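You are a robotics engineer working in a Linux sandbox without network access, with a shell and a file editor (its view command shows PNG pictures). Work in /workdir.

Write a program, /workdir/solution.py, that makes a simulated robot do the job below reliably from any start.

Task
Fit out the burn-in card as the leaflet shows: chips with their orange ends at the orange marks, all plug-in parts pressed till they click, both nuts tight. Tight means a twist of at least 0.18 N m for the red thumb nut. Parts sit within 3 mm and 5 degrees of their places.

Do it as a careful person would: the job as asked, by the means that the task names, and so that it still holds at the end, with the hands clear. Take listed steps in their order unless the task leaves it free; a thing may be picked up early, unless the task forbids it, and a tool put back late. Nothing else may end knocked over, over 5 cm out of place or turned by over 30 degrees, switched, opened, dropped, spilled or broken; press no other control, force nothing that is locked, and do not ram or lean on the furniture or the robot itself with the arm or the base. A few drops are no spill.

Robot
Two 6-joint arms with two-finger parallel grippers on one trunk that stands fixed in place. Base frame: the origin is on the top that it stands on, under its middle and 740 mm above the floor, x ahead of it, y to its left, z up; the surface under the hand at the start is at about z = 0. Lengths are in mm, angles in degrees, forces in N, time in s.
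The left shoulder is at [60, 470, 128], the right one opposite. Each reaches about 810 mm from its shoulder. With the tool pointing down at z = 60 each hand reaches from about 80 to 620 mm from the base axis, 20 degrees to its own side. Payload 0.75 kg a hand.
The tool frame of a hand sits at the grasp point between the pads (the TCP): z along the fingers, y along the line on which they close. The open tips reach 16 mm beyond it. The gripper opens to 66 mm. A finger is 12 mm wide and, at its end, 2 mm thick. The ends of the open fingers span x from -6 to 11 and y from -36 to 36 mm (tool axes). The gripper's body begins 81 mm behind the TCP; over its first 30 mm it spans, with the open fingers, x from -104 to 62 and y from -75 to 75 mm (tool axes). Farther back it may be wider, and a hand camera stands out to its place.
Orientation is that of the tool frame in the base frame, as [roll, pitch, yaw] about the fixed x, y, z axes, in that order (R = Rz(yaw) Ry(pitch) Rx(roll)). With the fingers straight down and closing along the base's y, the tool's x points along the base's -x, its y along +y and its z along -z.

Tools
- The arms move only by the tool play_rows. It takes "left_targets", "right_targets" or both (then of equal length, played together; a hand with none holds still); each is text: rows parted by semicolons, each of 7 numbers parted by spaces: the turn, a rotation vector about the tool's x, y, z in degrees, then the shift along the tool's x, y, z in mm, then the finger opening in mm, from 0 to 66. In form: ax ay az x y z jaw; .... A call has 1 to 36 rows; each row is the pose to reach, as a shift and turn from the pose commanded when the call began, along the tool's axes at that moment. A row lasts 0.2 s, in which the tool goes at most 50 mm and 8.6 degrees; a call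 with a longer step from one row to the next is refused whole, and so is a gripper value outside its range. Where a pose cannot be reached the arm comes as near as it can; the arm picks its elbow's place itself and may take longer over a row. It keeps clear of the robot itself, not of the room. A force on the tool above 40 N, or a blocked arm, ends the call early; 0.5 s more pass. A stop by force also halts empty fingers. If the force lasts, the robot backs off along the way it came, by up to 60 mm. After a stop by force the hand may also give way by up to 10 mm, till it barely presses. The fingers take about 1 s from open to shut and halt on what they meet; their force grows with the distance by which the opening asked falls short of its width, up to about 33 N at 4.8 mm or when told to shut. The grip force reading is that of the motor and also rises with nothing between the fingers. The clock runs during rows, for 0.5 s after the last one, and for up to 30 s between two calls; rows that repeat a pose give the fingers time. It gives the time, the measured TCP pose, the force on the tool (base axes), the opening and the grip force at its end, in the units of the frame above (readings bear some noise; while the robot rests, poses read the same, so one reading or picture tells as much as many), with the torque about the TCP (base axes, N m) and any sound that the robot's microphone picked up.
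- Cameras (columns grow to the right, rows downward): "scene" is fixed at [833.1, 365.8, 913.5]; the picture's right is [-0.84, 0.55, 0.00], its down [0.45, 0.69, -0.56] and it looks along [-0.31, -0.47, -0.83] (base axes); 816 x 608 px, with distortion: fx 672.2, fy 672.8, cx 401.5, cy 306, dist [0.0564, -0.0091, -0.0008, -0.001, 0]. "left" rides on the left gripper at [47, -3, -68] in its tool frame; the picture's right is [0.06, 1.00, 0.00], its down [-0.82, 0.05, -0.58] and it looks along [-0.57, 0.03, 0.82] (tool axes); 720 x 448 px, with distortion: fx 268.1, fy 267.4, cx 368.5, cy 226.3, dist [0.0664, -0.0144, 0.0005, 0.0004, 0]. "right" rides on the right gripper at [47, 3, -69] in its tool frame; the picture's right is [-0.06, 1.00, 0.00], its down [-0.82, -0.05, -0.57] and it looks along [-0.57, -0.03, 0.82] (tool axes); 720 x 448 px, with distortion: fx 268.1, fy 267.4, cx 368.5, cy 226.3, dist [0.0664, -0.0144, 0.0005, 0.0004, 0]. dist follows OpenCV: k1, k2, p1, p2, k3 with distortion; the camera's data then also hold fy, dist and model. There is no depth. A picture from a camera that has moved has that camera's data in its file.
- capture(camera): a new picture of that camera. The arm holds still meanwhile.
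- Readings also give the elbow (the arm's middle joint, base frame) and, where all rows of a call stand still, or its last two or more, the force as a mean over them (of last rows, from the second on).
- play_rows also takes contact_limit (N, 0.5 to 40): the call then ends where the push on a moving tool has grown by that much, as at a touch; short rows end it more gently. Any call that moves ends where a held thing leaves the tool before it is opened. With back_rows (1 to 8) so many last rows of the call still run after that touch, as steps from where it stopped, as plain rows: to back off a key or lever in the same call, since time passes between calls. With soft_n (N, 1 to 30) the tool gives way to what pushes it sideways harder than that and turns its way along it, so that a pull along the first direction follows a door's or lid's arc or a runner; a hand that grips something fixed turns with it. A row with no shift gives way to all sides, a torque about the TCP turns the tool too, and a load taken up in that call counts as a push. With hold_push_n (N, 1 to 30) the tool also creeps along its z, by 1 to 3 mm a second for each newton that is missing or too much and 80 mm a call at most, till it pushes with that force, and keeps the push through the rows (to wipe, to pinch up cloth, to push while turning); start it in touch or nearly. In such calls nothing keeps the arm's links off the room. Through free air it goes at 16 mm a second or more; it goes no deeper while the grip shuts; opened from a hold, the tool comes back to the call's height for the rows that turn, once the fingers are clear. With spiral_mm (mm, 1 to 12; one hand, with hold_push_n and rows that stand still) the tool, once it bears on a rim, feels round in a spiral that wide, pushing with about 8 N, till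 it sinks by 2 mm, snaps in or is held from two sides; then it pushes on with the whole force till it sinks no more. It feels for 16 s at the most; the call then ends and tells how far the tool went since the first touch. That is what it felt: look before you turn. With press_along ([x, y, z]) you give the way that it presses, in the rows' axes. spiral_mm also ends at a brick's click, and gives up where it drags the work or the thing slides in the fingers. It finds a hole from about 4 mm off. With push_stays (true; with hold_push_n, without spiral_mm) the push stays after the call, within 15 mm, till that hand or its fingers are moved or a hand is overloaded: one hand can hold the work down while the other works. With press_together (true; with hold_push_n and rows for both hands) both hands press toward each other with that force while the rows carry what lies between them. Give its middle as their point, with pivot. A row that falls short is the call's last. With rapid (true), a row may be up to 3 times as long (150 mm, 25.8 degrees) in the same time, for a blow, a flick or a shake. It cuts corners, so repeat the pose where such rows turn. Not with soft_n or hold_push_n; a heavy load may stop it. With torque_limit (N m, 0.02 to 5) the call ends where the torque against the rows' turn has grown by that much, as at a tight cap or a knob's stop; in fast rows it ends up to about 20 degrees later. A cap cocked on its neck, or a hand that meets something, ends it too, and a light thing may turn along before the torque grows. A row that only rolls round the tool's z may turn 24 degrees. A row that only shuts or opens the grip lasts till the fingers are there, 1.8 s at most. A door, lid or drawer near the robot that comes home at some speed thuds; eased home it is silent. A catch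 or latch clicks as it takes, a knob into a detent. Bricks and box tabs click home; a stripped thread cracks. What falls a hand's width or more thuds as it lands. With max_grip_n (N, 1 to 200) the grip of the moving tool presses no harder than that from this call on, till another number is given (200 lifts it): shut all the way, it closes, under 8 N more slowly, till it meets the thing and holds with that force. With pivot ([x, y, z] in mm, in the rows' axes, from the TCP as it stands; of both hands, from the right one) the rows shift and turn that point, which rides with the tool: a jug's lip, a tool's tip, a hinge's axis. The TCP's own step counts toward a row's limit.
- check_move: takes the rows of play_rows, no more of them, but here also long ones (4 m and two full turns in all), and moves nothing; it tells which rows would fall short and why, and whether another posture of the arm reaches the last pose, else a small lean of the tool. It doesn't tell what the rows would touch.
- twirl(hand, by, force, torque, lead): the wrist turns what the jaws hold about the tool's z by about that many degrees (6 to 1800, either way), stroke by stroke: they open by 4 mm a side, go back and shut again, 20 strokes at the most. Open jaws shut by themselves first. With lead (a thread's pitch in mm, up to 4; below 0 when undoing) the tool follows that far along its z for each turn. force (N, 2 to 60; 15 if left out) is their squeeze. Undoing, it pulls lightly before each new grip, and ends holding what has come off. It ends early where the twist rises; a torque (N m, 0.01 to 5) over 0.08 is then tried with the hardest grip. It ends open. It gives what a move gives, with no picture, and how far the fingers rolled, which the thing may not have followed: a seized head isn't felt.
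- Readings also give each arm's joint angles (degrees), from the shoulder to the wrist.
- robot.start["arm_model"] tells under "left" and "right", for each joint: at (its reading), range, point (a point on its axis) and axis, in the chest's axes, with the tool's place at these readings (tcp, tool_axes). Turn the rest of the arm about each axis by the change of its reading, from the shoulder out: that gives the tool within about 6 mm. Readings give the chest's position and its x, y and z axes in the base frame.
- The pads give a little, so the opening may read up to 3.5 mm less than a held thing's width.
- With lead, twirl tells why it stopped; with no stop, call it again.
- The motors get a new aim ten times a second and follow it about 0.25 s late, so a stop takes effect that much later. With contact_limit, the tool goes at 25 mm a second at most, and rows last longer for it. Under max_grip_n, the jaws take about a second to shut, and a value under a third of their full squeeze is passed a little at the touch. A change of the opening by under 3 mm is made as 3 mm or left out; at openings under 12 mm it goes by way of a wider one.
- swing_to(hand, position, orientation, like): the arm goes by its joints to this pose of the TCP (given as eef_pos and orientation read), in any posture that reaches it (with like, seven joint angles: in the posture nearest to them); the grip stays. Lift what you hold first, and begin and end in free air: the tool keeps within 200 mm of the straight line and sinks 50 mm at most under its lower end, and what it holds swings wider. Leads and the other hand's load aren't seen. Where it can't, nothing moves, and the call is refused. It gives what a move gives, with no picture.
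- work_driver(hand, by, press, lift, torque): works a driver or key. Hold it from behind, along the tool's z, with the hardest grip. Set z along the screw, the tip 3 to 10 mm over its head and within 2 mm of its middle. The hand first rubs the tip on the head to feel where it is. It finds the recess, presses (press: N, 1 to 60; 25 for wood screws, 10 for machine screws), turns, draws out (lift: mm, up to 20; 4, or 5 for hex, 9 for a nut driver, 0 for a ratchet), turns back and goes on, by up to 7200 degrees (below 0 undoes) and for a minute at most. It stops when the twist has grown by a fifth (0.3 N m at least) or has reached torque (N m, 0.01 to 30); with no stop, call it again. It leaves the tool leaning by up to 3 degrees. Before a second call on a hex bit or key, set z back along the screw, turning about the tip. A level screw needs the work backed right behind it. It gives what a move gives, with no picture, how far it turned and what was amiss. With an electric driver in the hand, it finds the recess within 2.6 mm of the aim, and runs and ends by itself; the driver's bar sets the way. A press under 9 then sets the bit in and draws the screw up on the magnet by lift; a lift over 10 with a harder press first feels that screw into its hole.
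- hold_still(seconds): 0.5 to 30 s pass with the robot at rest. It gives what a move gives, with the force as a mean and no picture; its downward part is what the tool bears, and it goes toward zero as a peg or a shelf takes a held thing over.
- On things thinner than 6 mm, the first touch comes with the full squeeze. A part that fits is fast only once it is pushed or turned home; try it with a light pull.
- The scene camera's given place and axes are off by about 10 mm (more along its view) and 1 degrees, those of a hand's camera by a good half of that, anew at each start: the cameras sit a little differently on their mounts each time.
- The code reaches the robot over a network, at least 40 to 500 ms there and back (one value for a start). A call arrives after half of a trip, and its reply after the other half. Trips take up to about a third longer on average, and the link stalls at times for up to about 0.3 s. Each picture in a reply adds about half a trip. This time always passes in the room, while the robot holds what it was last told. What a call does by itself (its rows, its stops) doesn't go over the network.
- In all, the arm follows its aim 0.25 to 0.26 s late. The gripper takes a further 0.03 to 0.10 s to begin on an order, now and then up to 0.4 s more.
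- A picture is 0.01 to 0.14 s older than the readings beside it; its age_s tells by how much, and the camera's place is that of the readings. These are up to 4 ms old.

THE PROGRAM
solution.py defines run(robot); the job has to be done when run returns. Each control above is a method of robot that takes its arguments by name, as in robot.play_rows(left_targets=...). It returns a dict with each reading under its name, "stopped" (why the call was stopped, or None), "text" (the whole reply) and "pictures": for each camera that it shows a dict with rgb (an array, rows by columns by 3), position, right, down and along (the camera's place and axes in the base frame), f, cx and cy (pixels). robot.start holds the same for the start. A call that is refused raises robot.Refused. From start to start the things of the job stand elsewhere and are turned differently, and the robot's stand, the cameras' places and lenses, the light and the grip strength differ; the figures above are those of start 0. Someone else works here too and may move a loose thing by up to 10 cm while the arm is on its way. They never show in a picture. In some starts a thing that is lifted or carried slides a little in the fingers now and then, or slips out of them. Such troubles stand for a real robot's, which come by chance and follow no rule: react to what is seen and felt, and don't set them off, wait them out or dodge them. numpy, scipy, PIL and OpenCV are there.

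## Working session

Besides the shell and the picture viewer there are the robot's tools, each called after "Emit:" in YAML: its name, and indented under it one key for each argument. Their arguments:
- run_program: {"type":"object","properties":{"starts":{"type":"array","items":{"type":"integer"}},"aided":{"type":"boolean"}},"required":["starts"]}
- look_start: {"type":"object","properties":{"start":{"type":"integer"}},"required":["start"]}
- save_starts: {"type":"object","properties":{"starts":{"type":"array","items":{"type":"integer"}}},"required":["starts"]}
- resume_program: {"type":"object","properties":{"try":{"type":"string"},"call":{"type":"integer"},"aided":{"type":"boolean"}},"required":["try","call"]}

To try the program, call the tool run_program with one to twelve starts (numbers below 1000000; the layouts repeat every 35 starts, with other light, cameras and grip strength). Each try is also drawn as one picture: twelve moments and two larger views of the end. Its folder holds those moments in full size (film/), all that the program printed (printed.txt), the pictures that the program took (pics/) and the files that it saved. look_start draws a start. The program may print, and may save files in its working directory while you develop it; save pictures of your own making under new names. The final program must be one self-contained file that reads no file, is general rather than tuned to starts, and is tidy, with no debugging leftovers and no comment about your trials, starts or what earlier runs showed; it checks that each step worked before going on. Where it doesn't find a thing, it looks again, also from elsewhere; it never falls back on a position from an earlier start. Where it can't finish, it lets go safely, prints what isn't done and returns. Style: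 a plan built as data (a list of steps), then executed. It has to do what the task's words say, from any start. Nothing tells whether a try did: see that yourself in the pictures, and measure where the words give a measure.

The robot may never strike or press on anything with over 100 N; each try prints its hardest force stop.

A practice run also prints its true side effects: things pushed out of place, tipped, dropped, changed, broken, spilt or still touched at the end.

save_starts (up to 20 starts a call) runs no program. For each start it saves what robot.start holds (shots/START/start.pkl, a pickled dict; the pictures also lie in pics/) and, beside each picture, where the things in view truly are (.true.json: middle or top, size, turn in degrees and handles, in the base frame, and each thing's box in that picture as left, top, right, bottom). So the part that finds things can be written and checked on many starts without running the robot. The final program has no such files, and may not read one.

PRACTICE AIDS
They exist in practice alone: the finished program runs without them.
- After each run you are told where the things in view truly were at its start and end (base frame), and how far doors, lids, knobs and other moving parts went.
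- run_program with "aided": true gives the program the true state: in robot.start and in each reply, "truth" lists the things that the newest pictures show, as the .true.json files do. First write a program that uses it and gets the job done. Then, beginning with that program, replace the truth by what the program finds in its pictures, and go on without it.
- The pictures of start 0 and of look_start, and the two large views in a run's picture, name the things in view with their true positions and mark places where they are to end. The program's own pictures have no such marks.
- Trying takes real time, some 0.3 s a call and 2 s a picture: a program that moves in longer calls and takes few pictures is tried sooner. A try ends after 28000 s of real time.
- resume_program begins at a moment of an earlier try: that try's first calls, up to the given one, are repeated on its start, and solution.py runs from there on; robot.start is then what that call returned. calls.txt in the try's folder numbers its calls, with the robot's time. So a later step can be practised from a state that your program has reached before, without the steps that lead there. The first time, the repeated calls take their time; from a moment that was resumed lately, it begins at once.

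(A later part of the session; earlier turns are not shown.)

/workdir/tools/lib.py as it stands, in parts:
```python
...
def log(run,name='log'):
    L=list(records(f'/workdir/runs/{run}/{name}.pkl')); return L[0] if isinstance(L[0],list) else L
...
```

```bash
cd /workdir; cat dev/spy.py dev/full.py; cat tools/cl.py; ls runs/022_start0 runs/022_start0/film; grep -n -i "nut" runs/022_start0/*.txt | grep -v trace | head
```

```text
# ================================================================ DEV
import os, pickle, sys, time, traceback
np.set_printoptions(precision=1, suppress=True, linewidth=200)
TRACE = open("trace.txt", "w", buffering=1)
def trace(*a): print("%d %.0fs" % (SPY.n, SPY.t), *a, file=TRACE)
class Log:
    def __init__(s, name): s.f = open(name, "wb")
    def append(s, d):
        d.setdefault("n", SPY.n); pickle.dump(d, s.f); s.f.flush(); t = d.get("tag")
        ln = lambda T: np.degrees(np.arccos(np.clip(-T[2, 2], -1, 1)))
        if t == "move":
            m = d["move"]; trace("move", d["kind"], d["pose"][:3, 3], "z", d["pose"][:3, 2], *(("NONE",) if m is None else (m[0], "w%d" % m[2], carry(m[1], TIP), "%.0f>%.0f c%.1f" % (ln(d["pose"] @ m[1]), ln(m[3] @ m[1]), m[5]), "final" if m[4] else m[3][:3, 3])))
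        elif t == "hold": trace("  hold", offset(d["was"], d["hold"]), offset(d["was"], d["slid"]), d["hits"])
        elif t == "refit": trace("  refit", d["kind"][:6], "n%d m%.2f tilt%.0f" % (d["count"], d["score"], d["tilt"]), d["pose"][:3, 3], "moved %.0f" % apart(d["was"], d["pose"])[0])
        elif t == "cardfit": trace("  card", offset(BENCH[0].card, d["pose"]), d["hits"], d["seen"])
        elif t in ("line", "touch", "press", "down", "off", "label", "note"): trace("  " + t, *["%s=%s" % (k, round(v, 1) if isinstance(v, float) else np.round(v * 100) if k == "contrast" else v) for k, v in d.items() if k not in ("tag", "n")])
class Spy:
    n = t = 0; truth = None
    def attach(s, robot):
        s.r = robot; s.start = robot.start; s.Refused = robot.Refused; s.truth = robot.start.get("truth")
    def __getattr__(s, name):
        def call(**k):
            r = getattr(s.r, name)(**k)
            s.n += 1
            s.last = r; s.truth = r.get("truth", s.truth); s.t = r.get("time", s.t)
            extra = [l for l in r["text"].split("\n") if l and not l.startswith(("left", "right", "time", "chest", "truth", "stops so far"))] if name != "capture" else []
            if extra: trace("TEXT", name, extra)
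            if r.get("stopped"): trace("STOP", name, r["stopped"])
            return r
        return call
SPY = Spy(); LOG = Log("log.pkl"); CALLS = Log("calls.pkl")
_play = Arm.play
def spy_play(self, aims, jaw=None, rest=0, **o):
    q0 = self.q.copy()
    try: return _play(self, aims, jaw, rest, **o)
    finally: CALLS.append(dict(side=self.side, q0=q0, q=self.q.copy(), aims=np.array(aims), force=self.force, torque=SPY.last.get(self.side + "_wrist_torque"), width=self.width, extra=sys._getframe(1).f_code.co_name + "<" + sys._getframe(2).f_code.co_name + "<" + sys._getframe(3).f_code.co_name, tool=self.tool))
Arm.play = spy_play
def keep(tag, view, **more):
    LOG.append(dict(tag=tag, jpg=cv2.imencode(".jpg", view.rgb, [cv2.IMWRITE_JPEG_QUALITY, 98, cv2.IMWRITE_JPEG_SAMPLING_FACTOR, cv2.IMWRITE_JPEG_SAMPLING_FACTOR_444])[1], pose=view.pose.copy(), free=cv2.imencode(".png", view.free)[1], focal=view.focal, centre=view.centre, dist=view.dist, **more))
_cap = Arm.capture
def spy_cap(self):
    q0 = self.q.copy(); v = _cap(self)
    keep("view", v, side=self.side, q=self.q.copy(), q0=q0, tool=self.tool, opening=v.opening, who=sys._getframe(1).f_code.co_name, who2=sys._getframe(2).f_code.co_name, who3=sys._getframe(3).f_code.co_name,
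         parts=[(p.kind.name, p.pose.copy(), p.site) for p in BENCH[0].parts], held=self.part and (self.part.kind.name, self.grasped), truth=SPY.truth)
    return v
Arm.capture = spy_cap
_scene = Bench.scene
def spy_scene(b):
    v = _scene(b); keep("scene", v, who=sys._getframe(1).f_code.co_name, parts=[(p.kind.name, p.pose.copy(), p.site) for p in b.parts], truth=SPY.truth); return v
Bench.scene = spy_scene
BENCH = []
_bear = Bench.take_bearings
def spy_bear(b):
    _bear(b); LOG.append(dict(tag="room", card=b.card, leaflet=b.leaflet, trays=b.trays, table=b.table, scene=b.scene_pose, fixtures=b.fixtures, truth=SPY.truth))
Bench.take_bearings = spy_bear
def state(b):
    part = lambda p: p and (p.kind.name, p.pose, p.oriented, p.site, p.seat, p.strokes)
    return dict(n=SPY.n, parts=[part(p) for p in b.parts], active=b.active and b.active.side, bench={k: v for k, v in vars(b).items() if k not in ("robot", "arms", "parts", "active")},
                arms={s: dict(part=part(a.part), model=vars(a.model), rest={k: v for k, v in vars(a).items() if k not in ("robot", "part", "model")}) for s, a in b.arms.items()})
def restore(s, robot):
    K = {k.name: k for k in KINDS}; part = lambda p: p and Part(K[p[0]], *p[1:])
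    b = Bench.__new__(Bench); vars(b).update(s["bench"], robot=robot, parts=[part(p) for p in s["parts"]], arms={})
    for side, d in s["arms"].items():
        a = b.arms[side] = Arm.__new__(Arm); a.model = Calibration.__new__(Calibration); vars(a.model).update(d["model"]); vars(a).update(d["rest"], robot=robot, part=part(d["part"]))
    b.active = b.arms.get(s["active"]); return b
STATES = open("states.pkl", "wb")
def checkpoint(b, name): pickle.dump((name, state(b)), STATES); STATES.flush(); trace("==", name)
def records(path):
    with open(path, "rb") as f:
        while True:
            try: yield pickle.load(f)
            except EOFError: return
def begin(robot):
    SPY.attach(robot)
    if os.path.exists("/workdir/resume.txt") and robot.start["time"] > 0:
        name, n = open("/workdir/resume.txt").read().split()
        s = [s for _, s in records(f"/workdir/runs/{name}/states.pkl") if s["n"] == int(n)][-1]; b = restore(s, SPY); SPY.n = s["n"]
        LOG.append(dict(tag="room", card=b.card, leaflet=b.leaflet, trays=b.trays, table=b.table, scene=b.scene_pose, truth=None))
    else: b = Bench(SPY)
    BENCH.append(b); return b
SKIP = ()
DROPS = {}
if os.path.exists("/workdir/drops.txt"): DROPS = eval(open("/workdir/drops.txt").read())
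RNG = np.random.default_rng(0); DROP = [0.]
_follow = Arm.follow
def drop_follow(self, path, speed, jaw=None):
    if self.part and sys._getframe(1).f_code.co_name == "travel" and len(path) > 20 and RNG.random() < DROP[0]:
        k = int(len(path) * min(1, .3 + .85 * RNG.random()))
        _follow(self, path[:k], speed, jaw); trace("FORCED DROP", self.part.kind.name, (self.tool @ self.hold)[:3, 3], carry(inv(BENCH[0].card), (self.tool @ self.hold)[:3, 3]))
        self.play([self.aim], self.width + 14, rest=2); raise Mishap("forced drop")
    return _follow(self, path, speed, jaw)
Arm.follow = drop_follow
def run(robot):
    global RNG
    t0 = time.time(); bench, mishaps, troubled, failed = begin(robot), collections.Counter(), False, []
    name = os.getcwd().split("start")[-1]; trace(os.getcwd(), sys.argv, [k for k in robot.start if "eef" not in k][:30])
    key = round(robot.start["left_eef_pos"][0] + robot.start["right_eef_pos"][1]); RNG = np.random.default_rng(abs(key)); DROP[0] = DROPS.get(key, DROPS.get(key + 1, DROPS.get(key - 1, DROPS.get("all", 0.)))); trace("key", key, DROP)
    try:
        while undone := [step for step in PLAN if step.name not in bench.done and step not in failed and step.name not in SKIP]:
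            step = undone[0]
            try:
                if troubled: checkpoint(bench, "recover"); recover(bench)
                troubled = False
                checkpoint(bench, str(step))
                step.action(bench, step)
                bench.done.add(step.name)
            except Exception as mishap:
                if not isinstance(mishap, (Mishap, robot.Refused)): traceback.print_exc(file=TRACE); print("CRASH")
                print(SPY.n, step.name[-6:], str(mishap).replace("stopped: stopped in row", "")[:64]); trace("MISHAP", mishap)
                mishaps[step], troubled = mishaps[step] + (str(mishap) != "forced drop"), True
                if mishaps[step] >= 4: failed.append(step)
                if len(failed) > 1 or SPY.t > 4300: break
        withdraw(bench)
    except Exception:
        traceback.print_exc(file=TRACE); print(traceback.format_exc()[-300:])
    checkpoint(bench, "end"); print("FAILED" if failed else "ok", [s.name for s in failed], "calls", SPY.n, "sim %d real %d cpu %d" % (SPY.t, time.time() - t0, time.process_time()))
from lib import *
# cl.py RUN a b
prev=None
for d in log(sys.argv[1],'calls'):
    if int(sys.argv[2])<=d['n']<=int(sys.argv[3]):
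        A=d['aims']; f=lambda v:' '.join('%6.2f'%x if abs(x)>.005 else '     .' for x in v)
        da=A[-1]-prev['aims'][-1] if prev is not None and prev['side']==d['side'] else A[-1]*np.nan
        print(d['n'],'%-14s'%d['extra'].split('<')[1][:14],len(A),'da',f(da),'|dq',f(d['q']-d['q0']),'|lag',f(A[-1]-d['q']),'| tip',np.round(carry(d['tool'],TIP),1))
    prev=d
runs/022_start0:
calls.pkl
calls.txt
film
film.png
log.pkl
pics
printed.txt
solution.py
states.pkl
trace.txt

runs/022_start0/film:
00_0s.png
01_81s.png
02_169s.png
03_338s.png
04_519s.png
05_878s.png
06_1083s.png
07_1481s.png
08_1821s.png
09_2482s.png
10_2897s.png
11_3300s.png
runs/022_start0/printed.txt:3:966  at S2 the fingers did not close on the nut as they should
runs/022_start0/printed.txt:4:981  at S2 the fingers met something beside the nut
runs/022_start0/printed.txt:5:FAILED ['tighten the nut at S2'] calls 1855 sim 3299 real 3907 cpu 150
```

```bash
cd /workdir/tools; python cl.py 022_start0 690 712 | cut -c1-260
```

```text
691 drop_follow    44 da  22.56  28.31 -46.36   0.49  12.90 -319.80 |dq  22.19  27.49 -46.84   0.75  13.40 -319.95 |lag   0.22  -0.85  -0.40  -0.06  -0.03   0.03 | tip [419.8 -42.4 139. ]
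693 drop_follow    4 da      .   3.00   0.69  -0.28  -0.31   0.10 |dq  -0.02   2.49   0.55  -0.13  -0.40  -0.06 |lag   0.24  -0.34  -0.26  -0.22   0.07   0.20 | tip [419.9 -43.3 111.9]
694 drop_follow    2 da   0.08   0.23  -0.87  -0.07   0.38   0.12 |dq   0.24   0.71  -0.71  -0.34   0.52   0.34 |lag   0.08  -0.83  -0.41   0.05  -0.08  -0.03 | tip [419.4 -42.4 108.8]
695 step           2 da      .   0.57      .      .      .      . |dq  -0.01   0.67  -0.31   0.04   0.07  -0.10 |lag   0.08  -0.93  -0.10   0.01  -0.15   0.06 | tip [419.7 -41.9 103.9]
696 step           2 da      .   0.30      .      .      .      . |dq   0.01   0.07  -0.07  -0.07  -0.20   0.01 |lag   0.07  -0.71  -0.03   0.08   0.05   0.06 | tip [420.5 -41.3 103.7]
697 step           2 da      .      .      .      .   0.62      . |dq  -0.02   0.16  -0.03   0.04   0.27  -0.02 |lag   0.10  -0.86      .   0.04   0.40   0.07 | tip [419.9 -42.1 102.2]
698 step           2 da      .      .      .      .   0.18      . |dq   0.04  -0.03   0.11  -0.02   0.15   0.04 |lag   0.06  -0.83  -0.11   0.06   0.43   0.04 | tip [419.  -42.6 101.9]
699 step           3 da      .   0.86      .      .      .      . |dq      .   0.78  -0.07      .   0.44   0.01 |lag   0.06  -0.76  -0.04   0.06  -0.01   0.03 | tip [417.8 -44.   94.6]
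700 step           3 da      .   0.76      .      .      .      . |dq  -0.01   0.70      .   0.05   0.02  -0.01 |lag   0.06  -0.69  -0.05   0.01  -0.03   0.03 | tip [417.3 -44.3  87.8]
701 step           3 da      .   0.68      .      .      .      . |dq   0.01   0.68   0.14  -0.07  -0.12   0.01 |lag   0.05  -0.69  -0.19   0.08   0.09   0.02 | tip [417.  -44.9  80.5]
702 clasp          1 da      .      .      .      .      .      . |dq  -0.01   0.49  -0.22   0.14   0.10  -0.01 |lag   0.06  -1.18   0.04  -0.05  -0.01   0.03 | tip [416.7 -44.6  77. ]
703 run_down       1 da      .      .      .      .      . 319.92 |dq  -0.01      .  -0.04  -0.06  -0.04 136.70 |lag   0.07  -1.18   0.08   0.01   0.02 183.25 | tip [413.  -49.3  77.3]
704 run_down       1 da  -0.11  -0.56  -0.39   0.08   0.12 -183.25 |dq   0.02   0.03  -0.03      .  -0.02  -0.29 |lag  -0.06  -1.77  -0.29   0.09   0.16   0.29 | tip [413.  -49.1  77.2]
705 unhand         1 da      .      .      .      .      .      . |dq  -0.03  -0.03   0.08   0.12  -0.08  -0.13 |lag  -0.03  -1.74  -0.37  -0.03   0.24   0.42 | tip [412.9 -49.   77.1]
706 drop_follow    7 da  -0.01   1.87  -9.75      .   8.83  -0.09 |dq  -0.05   1.16  -9.09   0.04   8.60   0.05 |lag   0.02  -1.03  -1.03  -0.07   0.47   0.28 | tip [412.4 -50.  113.4]
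707 drop_follow    6 da      . -10.65   0.16      .      .      . |dq  -0.03  -9.85   0.85  -0.01  -0.62  -0.04 |lag   0.05  -1.83  -1.72  -0.06   1.09   0.32 | tip [409.4 -53.6 202.7]
709 drop_follow    19 da   0.08   0.82  10.84   0.29 -10.07 -136.80 |dq   0.07   0.49  10.40   0.28  -9.97 -136.24 |lag   0.06  -1.54  -0.04  -0.01  -0.27  -0.23 | tip [417.5 -42.2 151.2]
711 drop_follow    5 da  -0.02   4.65   0.52  -0.27  -0.24  -0.06 |dq   0.05   3.46   0.77  -0.13  -0.57  -0.17 |lag      .  -0.35  -0.29  -0.15   0.06  -0.12 | tip [417.3 -42.6 113.5]
712 step           3 da      .   0.86      .      .      .      . |dq   0.02   0.53   0.48  -0.07  -0.33   0.03 |lag  -0.03  -0.01  -0.77  -0.07   0.39  -0.15 | tip [416.9 -43.2 105.9]
```

```bash
cd /workdir/tools; cat vw.py pv.py hv.py; python - <<'E'
from lib import *
L=log('022_start0')
for d in L:
    if d['tag']=='view' and 520<=d['n']<=1065:
        print(d['n'],d['who'],d['who2'],[(t['name'],t['centre'],t.get('turn'),t.get('size')) for t in (d['truth'] or []) if 'nut' in t['name'] or 'bar' in t['name']])
E
```

```text
from lib import *
# vw.py RUN n1,n2,... [cols] [x0 y0 x1 y1 scale]
L={d['n']:d for d in log(sys.argv[1]) if d.get('tag') in('view','scene')}
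ns=[int(n) for n in sys.argv[2].split(',')]; cols=int(sys.argv[3]) if len(sys.argv)>3 else 2
T=[]
for n in ns:
    k=min(L,key=lambda k:abs(k-n)); im=logview(L[k]).rgb
    if len(sys.argv)>4:
        x0,y0,x1,y1=map(int,sys.argv[4:8]); im=cv2.resize(im[y0:y1,x0:x1],None,fx=float(sys.argv[8]),fy=float(sys.argv[8]),interpolation=cv2.INTER_CUBIC)
    else: im=cv2.resize(im,(720,448))
    im=im.copy(); cv2.putText(im,str(k),(5,20),0,.6,(255,255,0),2); T.append(im)
save('a',tile(T,cols))
from lib import *
# pv.py RUN ns cols [half scale]: crop around kind, overlay all known parts (green=at capture, yellow=measured)
run=sys.argv[1]; A=log(run); K={k.name:k for k in KINDS}
L={d['n']:d for d in A if d.get('tag') in('view','scene')}
T=[]
for n in map(int,sys.argv[2].split(',')):
    k=min(L,key=lambda k:abs(k-n)); v=logview(L[k]); im=v.rgb.copy(); s=1
    M=[d for d in A if d['n']==k and d.get('tag') in('measure','bar')]
    o=(0,0)
    if len(sys.argv)>4:
        h,s=int(sys.argv[4]),float(sys.argv[5]); c=v.project(M[-1]['was'][:3,3]) if M else np.array([360,200]); o=np.clip(c.astype(int)-h,0,np.array(im.shape[1::-1])-2*h)
        im=cv2.resize(im[o[1]:o[1]+2*h,o[0]:o[0]+2*h],None,fx=s,fy=s,interpolation=cv2.INTER_CUBIC)
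    for name,P,site in L[k]['parts']:
        if carry(inv(v.pose),P[:3,3])[2]>20: dots(im,v.project(K[name].edges(carry(inv(P),v.eye)).moved(P).points)-o,(0,255,0),s)
    for d in M:
        kind=K[d.get('kind','clamp bar')]; P=d['pose']; dots(im,v.project(kind.edges(carry(inv(P),v.eye)).moved(P).points)-o,(255,255,0),s)
        print(k,kind.name,d['was'][:3,3],offset(d['was'],P),d['hits'],round(d.get('agree',0),2))
    if len(sys.argv)<=4: im=cv2.resize(im,(720,448))
    cv2.putText(im,str(k),(5,20),0,.6,(255,255,0),2); T.append(im)
save('a',tile(T,int(sys.argv[3])))
from lib import *
# hv.py RUN ns cols x0 y0 x1 y1 scale : overlay held part (green) and card+studs (red)
run=sys.argv[1]; A=log(run); K={k.name:k for k in KINDS}
L={d['n']:d for d in A if d.get('tag')=='view'}; H={d['n']:d for d in A if d.get('tag')=='hold'}; C={d['n']:d for d in A if d.get('tag')=='cardfit'}
x0,y0,x1,y1=map(int,sys.argv[4:8]); s=float(sys.argv[8]); T=[]
for n in map(int,sys.argv[2].split(',')):
    k=min(L,key=lambda k:abs(k-n)); v=logview(L[k]); im=cv2.resize(v.rgb[y0:y1,x0:x1],None,fx=s,fy=s,interpolation=cv2.INTER_CUBIC)
    c=C[max(j for j in C if j<=k)]['pose']
    dots(im,v.project(carry(c,CARD_EDGES.points))-(x0,y0),(255,0,0),s)
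    for p in STUDS.values(): dots(im,v.project(carry(c,[(*p,z) for z in (23.6,40,60,80,92)]))-(x0,y0),(255,0,255),s,2)
    if k in H:
        h=H[k]; kind=K[h['kind']]
        for key,col in (('hold',(0,255,0)),('slid',(255,255,0))):
            P=h['tool']@h[key]; dots(im,v.project(kind.edges(carry(inv(P),v.eye)).moved(P).points)-(x0,y0),col,s)
        print(k,offset(h['was'],h['hold']),offset(h['was'],h['slid']),h['hits'],[(t['centre'],t['tilt'],t['foot_top_z']) for t in L[k]['truth'] if t['name'][:5]==h['kind'][:5] and t['centre'][2]>50],(h['tool']@h['hold'])[:3,3])
    cv2.putText(im,str(k),(5,20),0,.6,(255,255,0),2); T.append(im)
save('a',tile(T,int(sys.argv[3])))
521 entries lay_on [('clamp bar', [420.0, -170.0, 67.0], None, [262.0, 20.0, 10.0])]
528 lay_on run [('clamp bar', [420.0, -170.0, 67.0], None, [262.0, 20.0, 10.0])]
531 look_at look_anew [('clamp bar', [420.0, -170.0, 67.0], None, [262.0, 20.0, 10.0])]
533 look_at look_anew [('clamp bar', [420.0, -170.0, 67.0], None, [262.0, 20.0, 10.0])]
535 pick fetch [('clamp bar', [420.0, -170.0, 67.0], None, [262.0, 20.0, 10.0])]
547 line_up entries [('clamp bar', [420.0, -170.0, 67.0], None, [262.0, 20.0, 10.0])]
555 line_up entries [('clamp bar', [420.0, -170.0, 67.0], None, [262.0, 20.0, 10.0])]
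571 entries lay_on [('clamp bar', [420.0, -170.0, 67.0], None, [262.0, 20.0, 10.0])]
579 line_up entries [('clamp bar', [420.0, -170.0, 67.0], None, [262.0, 20.0, 10.0])]
581 line_up entries [('clamp bar', [420.0, -170.0, 67.0], None, [262.0, 20.0, 10.0])]
595 entries lay_on [('clamp bar', [420.0, -170.0, 67.0], None, [262.0, 20.0, 10.0])]
602 lay_on run [('clamp bar', [420.0, -170.0, 67.0], None, [262.0, 20.0, 10.0])]
605 stand_over run_down [('clamp bar', [420.0, -170.0, 67.0], None, [262.0, 20.0, 10.0])]
692 stand_over run_down [('clamp bar', [420.0, -170.0, 67.0], None, [262.0, 20.0, 10.0])]
710 stand_over tighten [('clamp bar', [420.0, -171.0, 67.0], None, [262.0, 20.0, 10.0])]
903 stand_over tighten [('clamp bar', [420.0, -171.0, 67.0], None, [262.0, 20.0, 10.0])]
969 stand_over tighten [('clamp bar', [419.0, -171.0, 67.0], None, [262.0, 20.0, 10.0])]
984 stand_over tighten [('clamp bar', [419.0, -171.0, 67.0], None, [262.0, 20.0, 10.0])]
1031 tighten run [('clamp bar', [419.0, -171.0, 67.0], None, [262.0, 20.0, 10.0])]
1033 stand_over tighten [('clamp bar', [419.0, -171.0, 67.0], None, [262.0, 20.0, 10.0])]
1047 tighten run [('clamp bar', [419.0, -171.0, 67.0], None, [262.0, 20.0, 10.0])]
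1049 stand_over tighten [('clamp bar', [419.0, -171.0, 67.0], None, [262.0, 20.0, 10.0])]
1062 tighten run [('clamp bar', [419.0, -171.0, 67.0], None, [262.0, 20.0, 10.0])]
1064 look_at look_anew [('clamp bar', [419.0, -171.0, 67.0], None, [262.0, 20.0, 10.0])]
```

```bash
cd /workdir/tools; python vw.py 022_start0 602,605,692,710,903,969,1033,1047 3 200 60 560 360 1.4
```

```text
(no output)
```

View /workdir/view/a.png

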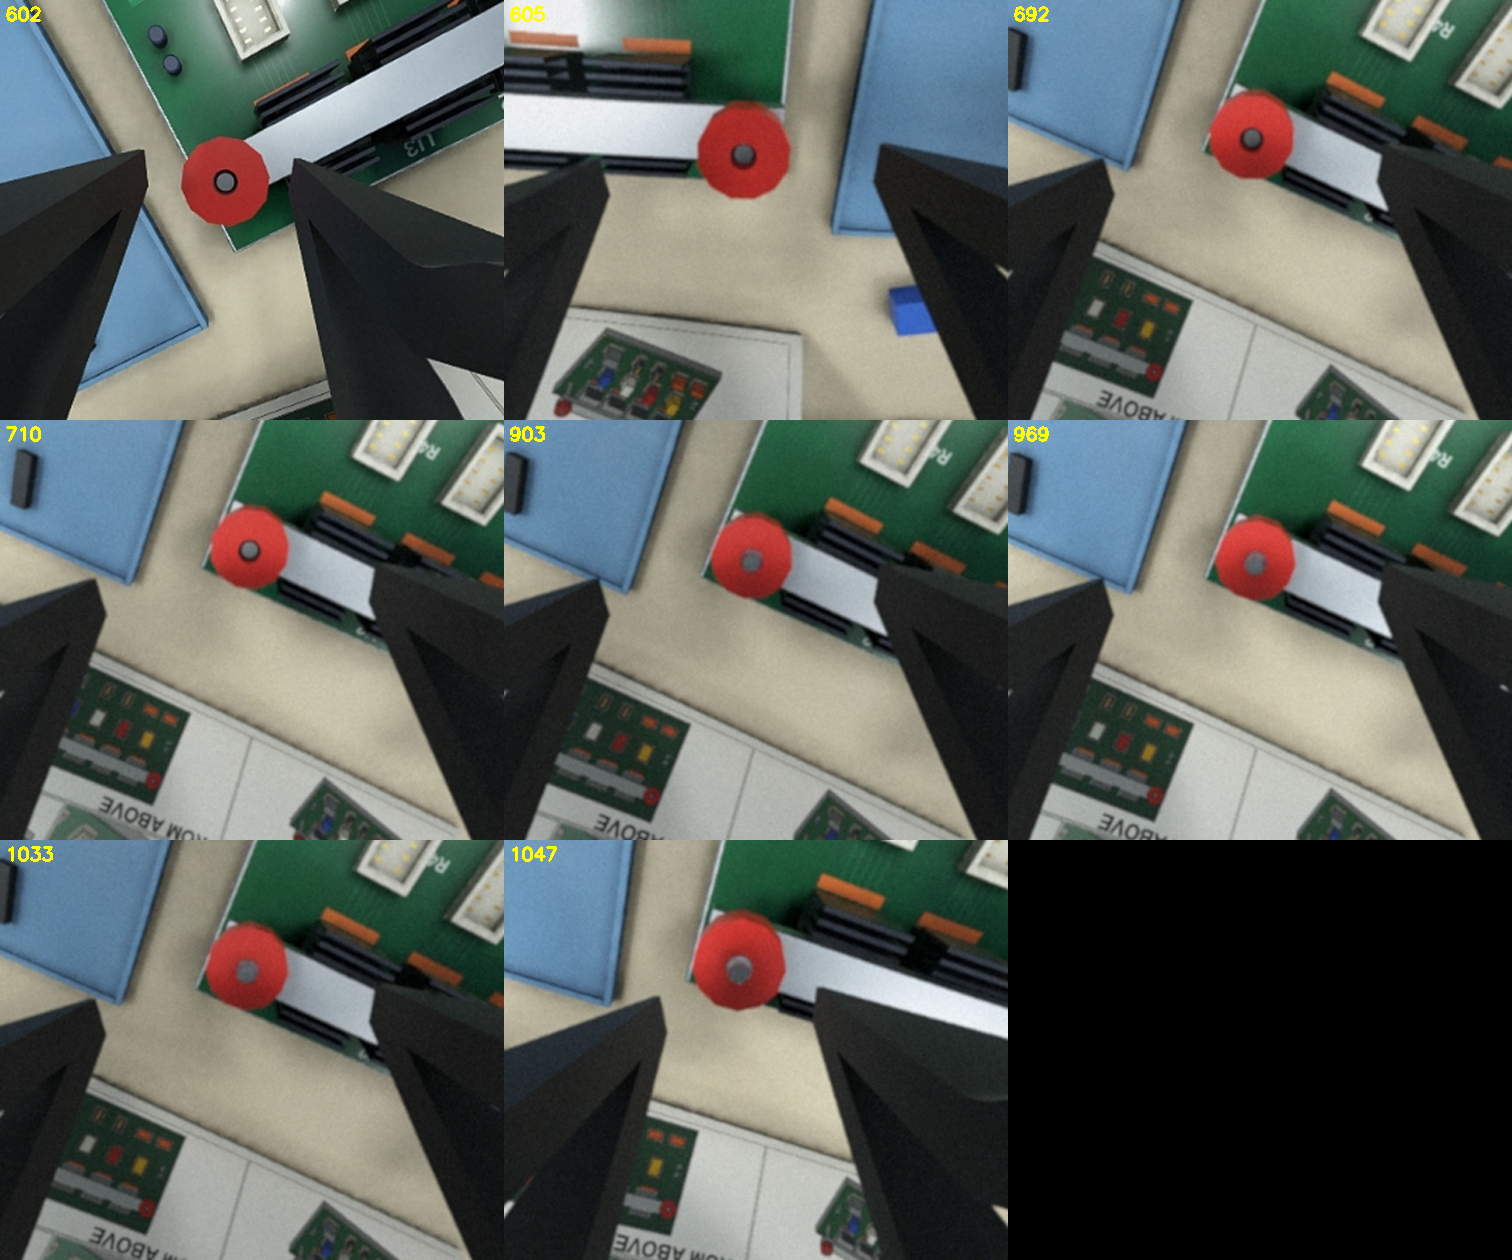

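```bash
cd /workdir/tools; python cl.py 022_start0 874 899 | cut -c1-220; echo; python cl.py 022_start0 940 982 | cut -c1-220
```

```text
874 tighten        1 da      .      .      .      .      .  18.50 |dq  -0.04  -0.01   0.06   0.06  -0.22  18.35 |lag  -0.02  -0.73  -0.04  -0.08  -0.30   0.55 | tip [412.6 -40.5  81.1]
875 tighten        1 da      .      .      .      .      .  17.31 |dq  -0.04      .      .  -0.04  -0.13  17.36 |lag   0.02  -0.73  -0.04  -0.04  -0.16   0.50 | tip [414.4 -40.2  81.1]
876 tighten        1 da      .      .      .      .      .  17.73 |dq  -0.01   0.08  -0.13  -0.09   0.01  17.98 |lag   0.03  -0.81   0.08   0.05  -0.17   0.25 | tip [416.  -40.4  81. ]
877 tighten        1 da      .      .      .      .      .   7.76 |dq   0.02  -0.02   0.05  -0.15  -0.08   7.73 |lag   0.01  -0.80   0.04   0.20  -0.09   0.28 | tip [416.8 -40.6  80.9]
878 tighten        1 da      .      .      .      .      .  -0.28 |dq      .  -0.02   0.04      .  -0.03   0.01 |lag   0.01  -0.78      .   0.20  -0.06  -0.01 | tip [416.8 -40.6  80.9]
879 unhand         1 da      .      .      .      .      .      . |dq  -0.07  -0.03   0.10  -0.06  -0.19  -0.07 |lag   0.08  -0.75  -0.10   0.27   0.13   0.07 | tip [417.7 -41.   80.6]
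880 wind_back      1 da      .      .      .      .      . -319.72 |dq   0.01   0.09   0.06   0.21   0.21 -319.49 |lag   0.07  -0.84  -0.16   0.06  -0.08  -0.16 | tip [418.1 -42.9  79.4]
881 step           2 da      .  -2.14      .      .      .      . |dq  -0.02  -0.48  -0.05  -0.01   0.21  -0.12 |lag   0.10  -2.51  -0.11   0.07  -0.30  -0.04 | tip [418.1 -43.2  84.3]
882 step           2 da      .   2.14      .      .      .      . |dq   0.04   0.18   0.13  -0.02  -0.08  -0.06 |lag   0.05  -0.54  -0.24   0.09  -0.21   0.01 | tip [417.7 -43.2  81.9]
883 step           2 da      .      .      .      .   0.92      . |dq  -0.03   0.14   0.08   0.06   0.85  -0.03 |lag   0.09  -0.68  -0.32   0.03  -0.14   0.04 | tip [415.3 -46.   80.1]
884 step           2 da      .      .      .      .  -0.80      . |dq   0.02   0.10  -0.15   0.08  -0.64   0.02 |lag   0.06  -0.78  -0.17  -0.05  -0.31   0.02 | tip [416.9 -43.5  79.9]
885 step           2 da      .      .      .  -0.15   0.62      . |dq      .      .   0.08  -0.33   0.47   0.11 |lag   0.06  -0.78  -0.25   0.14  -0.16  -0.09 | tip [416.4 -45.9  79.5]
886 step           2 da      .      .      .      .  -0.53      . |dq   0.03  -0.01   0.02  -0.03  -0.09   0.03 |lag   0.03  -0.77  -0.27   0.17  -0.60  -0.12 | tip [416.4 -45.6  79.5]
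887 step           2 da      .      .      .      .  -0.15      . |dq  -0.03   0.22  -0.48   0.12      .  -0.03 |lag   0.06  -0.99   0.21   0.05  -0.75  -0.09 | tip [417.5 -44.2  79.9]
888 step           2 da      .  -1.98      .      .      .      . |dq   0.01  -0.45   0.16  -0.11  -0.31   0.11 |lag   0.05  -2.52   0.05   0.16  -0.44  -0.19 | tip [418.3 -43.7  83.5]
889 step           2 da      .   2.17      .      .      .      . |dq  -0.01   0.28   0.57   0.08  -0.36  -0.01 |lag   0.06  -0.63  -0.52   0.08  -0.08  -0.18 | tip [417.4 -44.4  77.7]
890 step           3 da      .  -2.58      .      .      .      . |dq  -0.02  -1.41   0.15   0.04  -0.32  -0.03 |lag   0.08  -1.80  -0.67   0.04   0.24  -0.15 | tip [418.6 -43.1  90.7]
891 step           3 da      .   2.00      .      .      .      . |dq   0.04   0.11   0.24   0.04  -0.28   0.03 |lag   0.04   0.08  -0.91      .   0.52  -0.18 | tip [418.3 -42.7  88.4]
892 step           2 da      .   0.32      .      .      .      . |dq      .   0.79   0.13      .   0.28      . |lag   0.05  -0.39  -1.03      .   0.24  -0.19 | tip [416.8 -44.4  80. ]
893 step           2 da      .  -2.15      .      .      .      . |dq   0.01  -0.29  -0.21  -0.10   0.21   0.02 |lag   0.03  -2.24  -0.82   0.11   0.03  -0.21 | tip [417.2 -44.3  83.9]
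894 clasp          1 da      .      .      .      .      .      . |dq  -0.01  -0.53   0.15  -0.18  -0.42  -0.12 |lag   0.04  -1.71  -0.97   0.28   0.45  -0.09 | tip [418.7 -43.8  88.3]
895 tighten        1 da      .      .      .      .      .   8.00 |dq  -0.03  -0.01      .      .      .   7.58 |lag   0.07  -1.70  -0.98   0.28   0.44   0.33 | tip [419.1 -44.4  88.4]
896 tighten        1 da      .      .      .      .      .  19.10 |dq  -0.06  -0.08   0.08   0.08  -0.07  19.03 |lag   0.13  -1.62  -1.06   0.20   0.51   0.40 | tip [419.5 -45.7  88.7]
897 tighten        1 da      .      .      .      .      .  18.56 |dq  -0.07  -0.13  -0.36   0.04   0.47  18.44 |lag   0.20  -1.49  -0.70   0.17   0.04   0.51 | tip [419.5 -47.4  91.7]
898 drop_follow    7 da  -0.25   2.05  -9.60  -0.06   8.75  -0.58 |dq  -0.07   0.11  -2.05   0.06   2.29  -0.14 |lag   0.02   0.45  -8.25   0.05   6.51   0.08 | tip [419.1 -48.3 101.4]
899 drop_follow    7 da  -0.07   0.80  -3.36   0.06   2.90  -0.13 |dq   0.03   1.56 -10.17  -0.15   9.20   0.09 |lag  -0.08  -0.31  -1.44   0.26   0.21  -0.14 | tip [418.2 -49.7 139.4]

940 tighten        1 da      .      .      .      .      .  18.09 |dq   0.03      .   0.02  -0.03   0.18  18.13 |lag   0.20  -0.80  -0.12   0.11  -0.15   0.39 | tip [412.7 -44.9  79.4]
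941 tighten        1 da      .      .      .      .      .  18.44 |dq   0.01  -0.01   0.02   0.07   0.10  18.41 |lag   0.19  -0.80  -0.14   0.04  -0.25   0.42 | tip [413.2 -44.7  79.4]
942 tighten        1 da      .      .      .      .      .  18.22 |dq   0.02  -0.01   0.04   0.07   0.05  18.03 |lag   0.17  -0.79  -0.18  -0.02  -0.30   0.62 | tip [413.7 -44.7  79.3]
943 tighten        1 da      .      .      .      .      .  14.28 |dq   0.07  -0.02   0.05  -0.04      .  14.57 |lag   0.11  -0.77  -0.23   0.01  -0.31   0.33 | tip [414.  -44.7  79.2]
944 tighten        1 da      .      .      .      .      .  -0.33 |dq  -0.01  -0.02   0.03      .  -0.01  -0.01 |lag   0.11  -0.75  -0.26   0.01  -0.30   0.01 | tip [414.  -44.8  79.2]
945 unhand         1 da      .      .      .      .      .      . |dq  -0.01   0.01  -0.02   0.09   0.04  -0.01 |lag   0.12  -0.76  -0.24  -0.08  -0.33   0.02 | tip [413.8 -44.7  79.1]
946 wind_back      1 da      .      .      .      .      . -319.67 |dq   0.04   0.01   0.08  -0.18  -0.14 -319.57 |lag   0.08  -0.77  -0.32   0.11  -0.19  -0.08 | tip [415.9 -46.3  78.7]
947 step           2 da      .  -2.31      .      .      .      . |dq   0.04  -1.17   0.39      .  -0.40   0.14 |lag   0.04  -1.91  -0.71   0.11   0.21  -0.23 | tip [416.2 -45.3  87.8]
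948 step           2 da      .   2.06      .      .      .      . |dq   0.02   0.35   0.01   0.01  -0.04  -0.28 |lag   0.02  -0.20  -0.73   0.10   0.25   0.06 | tip [415.9 -45.3  84.4]
949 step           2 da      .   0.27      .      .      .      . |dq   0.02   0.49  -0.11  -0.02   0.14   0.01 |lag      .  -0.42  -0.62   0.12   0.12   0.04 | tip [415.5 -45.6  80.3]
950 step           2 da      .  -2.03      .      .      .      . |dq      .  -0.50  -0.20   0.02   0.17   0.10 |lag   0.01  -1.96  -0.42   0.10  -0.06  -0.06 | tip [415.8 -45.2  86.1]
951 step           2 da      .   1.89      .      .      .      . |dq   0.04   0.35  -0.11   0.01   0.05   0.04 |lag  -0.04  -0.42  -0.32   0.09  -0.11  -0.10 | tip [415.5 -45.   83.3]
952 step           2 da      .   0.17      .      .      .      . |dq  -0.03   0.22   0.10      .  -0.29  -0.03 |lag      .  -0.47  -0.41   0.09   0.18  -0.07 | tip [416.1 -44.8  80.7]
953 step           2 da      .      .      .      .  -1.09      . |dq      .   0.19      .   0.09  -0.22      . |lag      .  -0.65  -0.41      .  -0.68  -0.06 | tip [416.3 -44.1  78.9]
954 step           2 da      .      .      .  -0.10      .      . |dq   0.03  -0.02   0.02  -0.26  -0.44   0.13 |lag  -0.03  -0.64  -0.44   0.16  -0.25  -0.19 | tip [417.8 -43.3  78.9]
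955 step           2 da      .      .      .      .   0.76      . |dq  -0.03   0.04   0.35   0.05   0.32  -0.03 |lag      .  -0.68  -0.79   0.11   0.18  -0.16 | tip [416.2 -45.4  76.7]
956 step           2 da      .      .      .      .  -1.09      . |dq   0.02      .  -0.01   0.11  -0.57   0.01 |lag  -0.02  -0.68  -0.78      .  -0.34  -0.17 | tip [417.2 -43.3  76.7]
957 step           2 da      .      .      .      .   0.79      . |dq  -0.02   0.02  -0.05   0.06   0.21  -0.02 |lag      .  -0.70  -0.72  -0.07   0.24  -0.15 | tip [416.7 -43.8  76.8]
958 step           3 da      .  -2.09      .      .      .      . |dq      .  -0.11  -0.66  -0.20   0.52   0.01 |lag      .  -2.67  -0.07   0.13  -0.28  -0.17 | tip [417.7 -43.7  81.3]
959 step           2 da      .  -0.10      .      .      .      . |dq   0.02  -0.04  -0.31  -0.03   0.26   0.02 |lag  -0.02  -2.73   0.25   0.16  -0.55  -0.19 | tip [417.8 -43.5  83.3]
960 step           2 da      .   2.44      .      .      .      . |dq   0.02   0.06   0.68   0.04  -0.66   0.10 |lag  -0.04  -0.35  -0.43   0.12   0.12  -0.29 | tip [417.5 -43.4  79.2]
961 step           2 da      .  -2.92      .      .      .      . |dq  -0.01  -1.20   0.32   0.11  -0.20  -0.01 |lag  -0.02  -2.06  -0.75   0.01   0.32  -0.28 | tip [417.6 -42.8  89.2]
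962 step           3 da      .   2.35      .      .      .      . |dq   0.02   0.60   0.54   0.06  -0.39  -0.29 |lag  -0.04  -0.32  -1.28  -0.05   0.71   0.01 | tip [416.6 -43.4  80.5]
963 step           2 da      .  -2.36      .      .      .      . |dq   0.01  -1.02  -0.02  -0.12   0.13   0.01 |lag  -0.05  -1.66  -1.26   0.07   0.59  -0.01 | tip [417.1 -43.3  90.5]
964 clasp          1 da      .      .      .      .      .      . |dq  -0.15  -0.01   0.08   0.22  -0.07   0.04 |lag   0.10  -1.64  -1.34  -0.15   0.65  -0.05 | tip [417.6 -43.8  90.2]
965 clasp          1 da      .      .      .      .      .   0.05 |dq      .  -0.01   0.01      .  -0.01      . |lag   0.10  -1.63  -1.36  -0.15   0.66      . | tip [417.6 -43.8  90.2]
966 unhand         1 da      .      .      .      .      .      . |dq   0.02  -0.02   0.05   0.01  -0.03   0.02 |lag   0.08  -1.62  -1.41  -0.15   0.70  -0.02 | tip [417.4 -43.7  90.1]
967 drop_follow    7 da  -0.01   2.25  -9.39      .   8.35   0.03 |dq  -0.01   1.00  -9.67  -0.10   8.71   0.29 |lag   0.08  -0.37  -1.12  -0.06   0.33  -0.29 | tip [417.7 -43.8 131. ]
968 drop_follow    4 da  -0.02  -5.66   9.91  -0.01  -9.09  -0.19 |dq   0.07  -5.73   8.89  -0.17  -8.63  -0.52 |lag  -0.01  -0.30  -0.10   0.11  -0.13   0.04 | tip [420.1 -41.1 140.3]
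970 drop_follow    4 da  -0.02   2.39   0.88   0.19  -0.03   0.19 |dq   0.04   2.45   1.41   0.16  -0.18   0.02 |lag  -0.07  -0.36  -0.63   0.13   0.02   0.22 | tip [416.4 -43.8 108.8]
971 drop_follow    2 da  -0.06  -1.46  -0.84      .   0.34   0.11 |dq  -0.01   0.08  -0.78      .   0.45   0.49 |lag  -0.11  -1.91  -0.68   0.14  -0.09  -0.17 | tip [417.3 -43.1 112.2]
972 step           3 da      .   2.28      .      .      .      . |dq  -0.03   1.00  -0.12   0.12   0.05  -0.02 |lag  -0.08  -0.63  -0.56   0.01  -0.14  -0.15 | tip [417.1 -43.1 103.1]
973 step           2 da      .      .      .      .   0.37      . |dq      .   0.04  -0.05      .      .      . |lag  -0.08  -0.66  -0.51   0.01   0.23  -0.15 | tip [417.2 -43.  103. ]
974 step           2 da      .      .      .      .   0.13      . |dq   0.06  -0.01   0.15  -0.09  -0.09   0.05 |lag  -0.14  -0.65  -0.66   0.10   0.45  -0.20 | tip [416.9 -43.  102.3]
975 step           2 da      .      .      .  -0.17      .      . |dq  -0.02   0.06  -0.07   0.03   0.09  -0.02 |lag  -0.12  -0.71  -0.60  -0.10   0.36  -0.19 | tip [416.9 -43.1 102.1]
976 step           2 da      .      .      .  -0.07      .      . |dq  -0.01  -0.02   0.08  -0.32  -0.03  -0.01 |lag  -0.11  -0.69  -0.68   0.14   0.39  -0.18 | tip [417.7 -44.1 101.9]
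977 step           3 da      .   0.78      .      .      .      . |dq   0.01   0.62  -0.09   0.03   0.43   0.01 |lag  -0.12  -0.53  -0.59   0.11  -0.03  -0.19 | tip [416.5 -45.2  96.3]
978 step           3 da      .   0.68      .      .      .      . |dq   0.01   0.38  -0.07  -0.02  -0.10   0.01 |lag  -0.13  -0.22  -0.51   0.14   0.07  -0.20 | tip [416.8 -44.9  93.1]
979 step           3 da      .   0.21      .      .      .      . |dq  -0.03   0.19   0.55   0.04  -0.31  -0.03 |lag  -0.10  -0.20  -1.06   0.09   0.37  -0.17 | tip [416.2 -45.8  88.4]
980 step           3 da      .   0.29      .      .      .      . |dq      .   0.08  -0.06      .  -0.03      . |lag  -0.10   0.01  -1.01   0.09   0.41  -0.17 | tip [416.4 -45.6  87.9]
981 step           3 da      .   0.03      .      .      .      . |dq  -0.01   0.04   0.03      .  -0.05  -0.01 |lag  -0.09      .  -1.04   0.09   0.46  -0.16 | tip [416.5 -45.6  87.4]
982 drop_follow    7 da  -0.01   0.23  -9.37      .   8.57  -0.02 |dq  -0.03   0.11  -8.40   0.10   8.24   0.05 |lag  -0.07   0.12  -2.01  -0.01   0.79  -0.23 | tip [415.2 -46.8 130.2]
```

```bash
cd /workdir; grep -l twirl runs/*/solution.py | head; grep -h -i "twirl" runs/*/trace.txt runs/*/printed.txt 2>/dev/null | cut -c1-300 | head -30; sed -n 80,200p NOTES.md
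```

```text
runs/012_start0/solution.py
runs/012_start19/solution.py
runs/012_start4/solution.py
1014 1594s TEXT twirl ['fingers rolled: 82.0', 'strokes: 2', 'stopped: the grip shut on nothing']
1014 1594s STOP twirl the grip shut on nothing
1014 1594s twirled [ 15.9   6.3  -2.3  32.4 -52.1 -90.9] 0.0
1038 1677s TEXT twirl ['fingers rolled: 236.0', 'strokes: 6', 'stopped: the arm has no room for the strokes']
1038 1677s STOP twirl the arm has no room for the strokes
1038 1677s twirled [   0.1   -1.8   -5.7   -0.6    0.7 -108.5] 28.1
```

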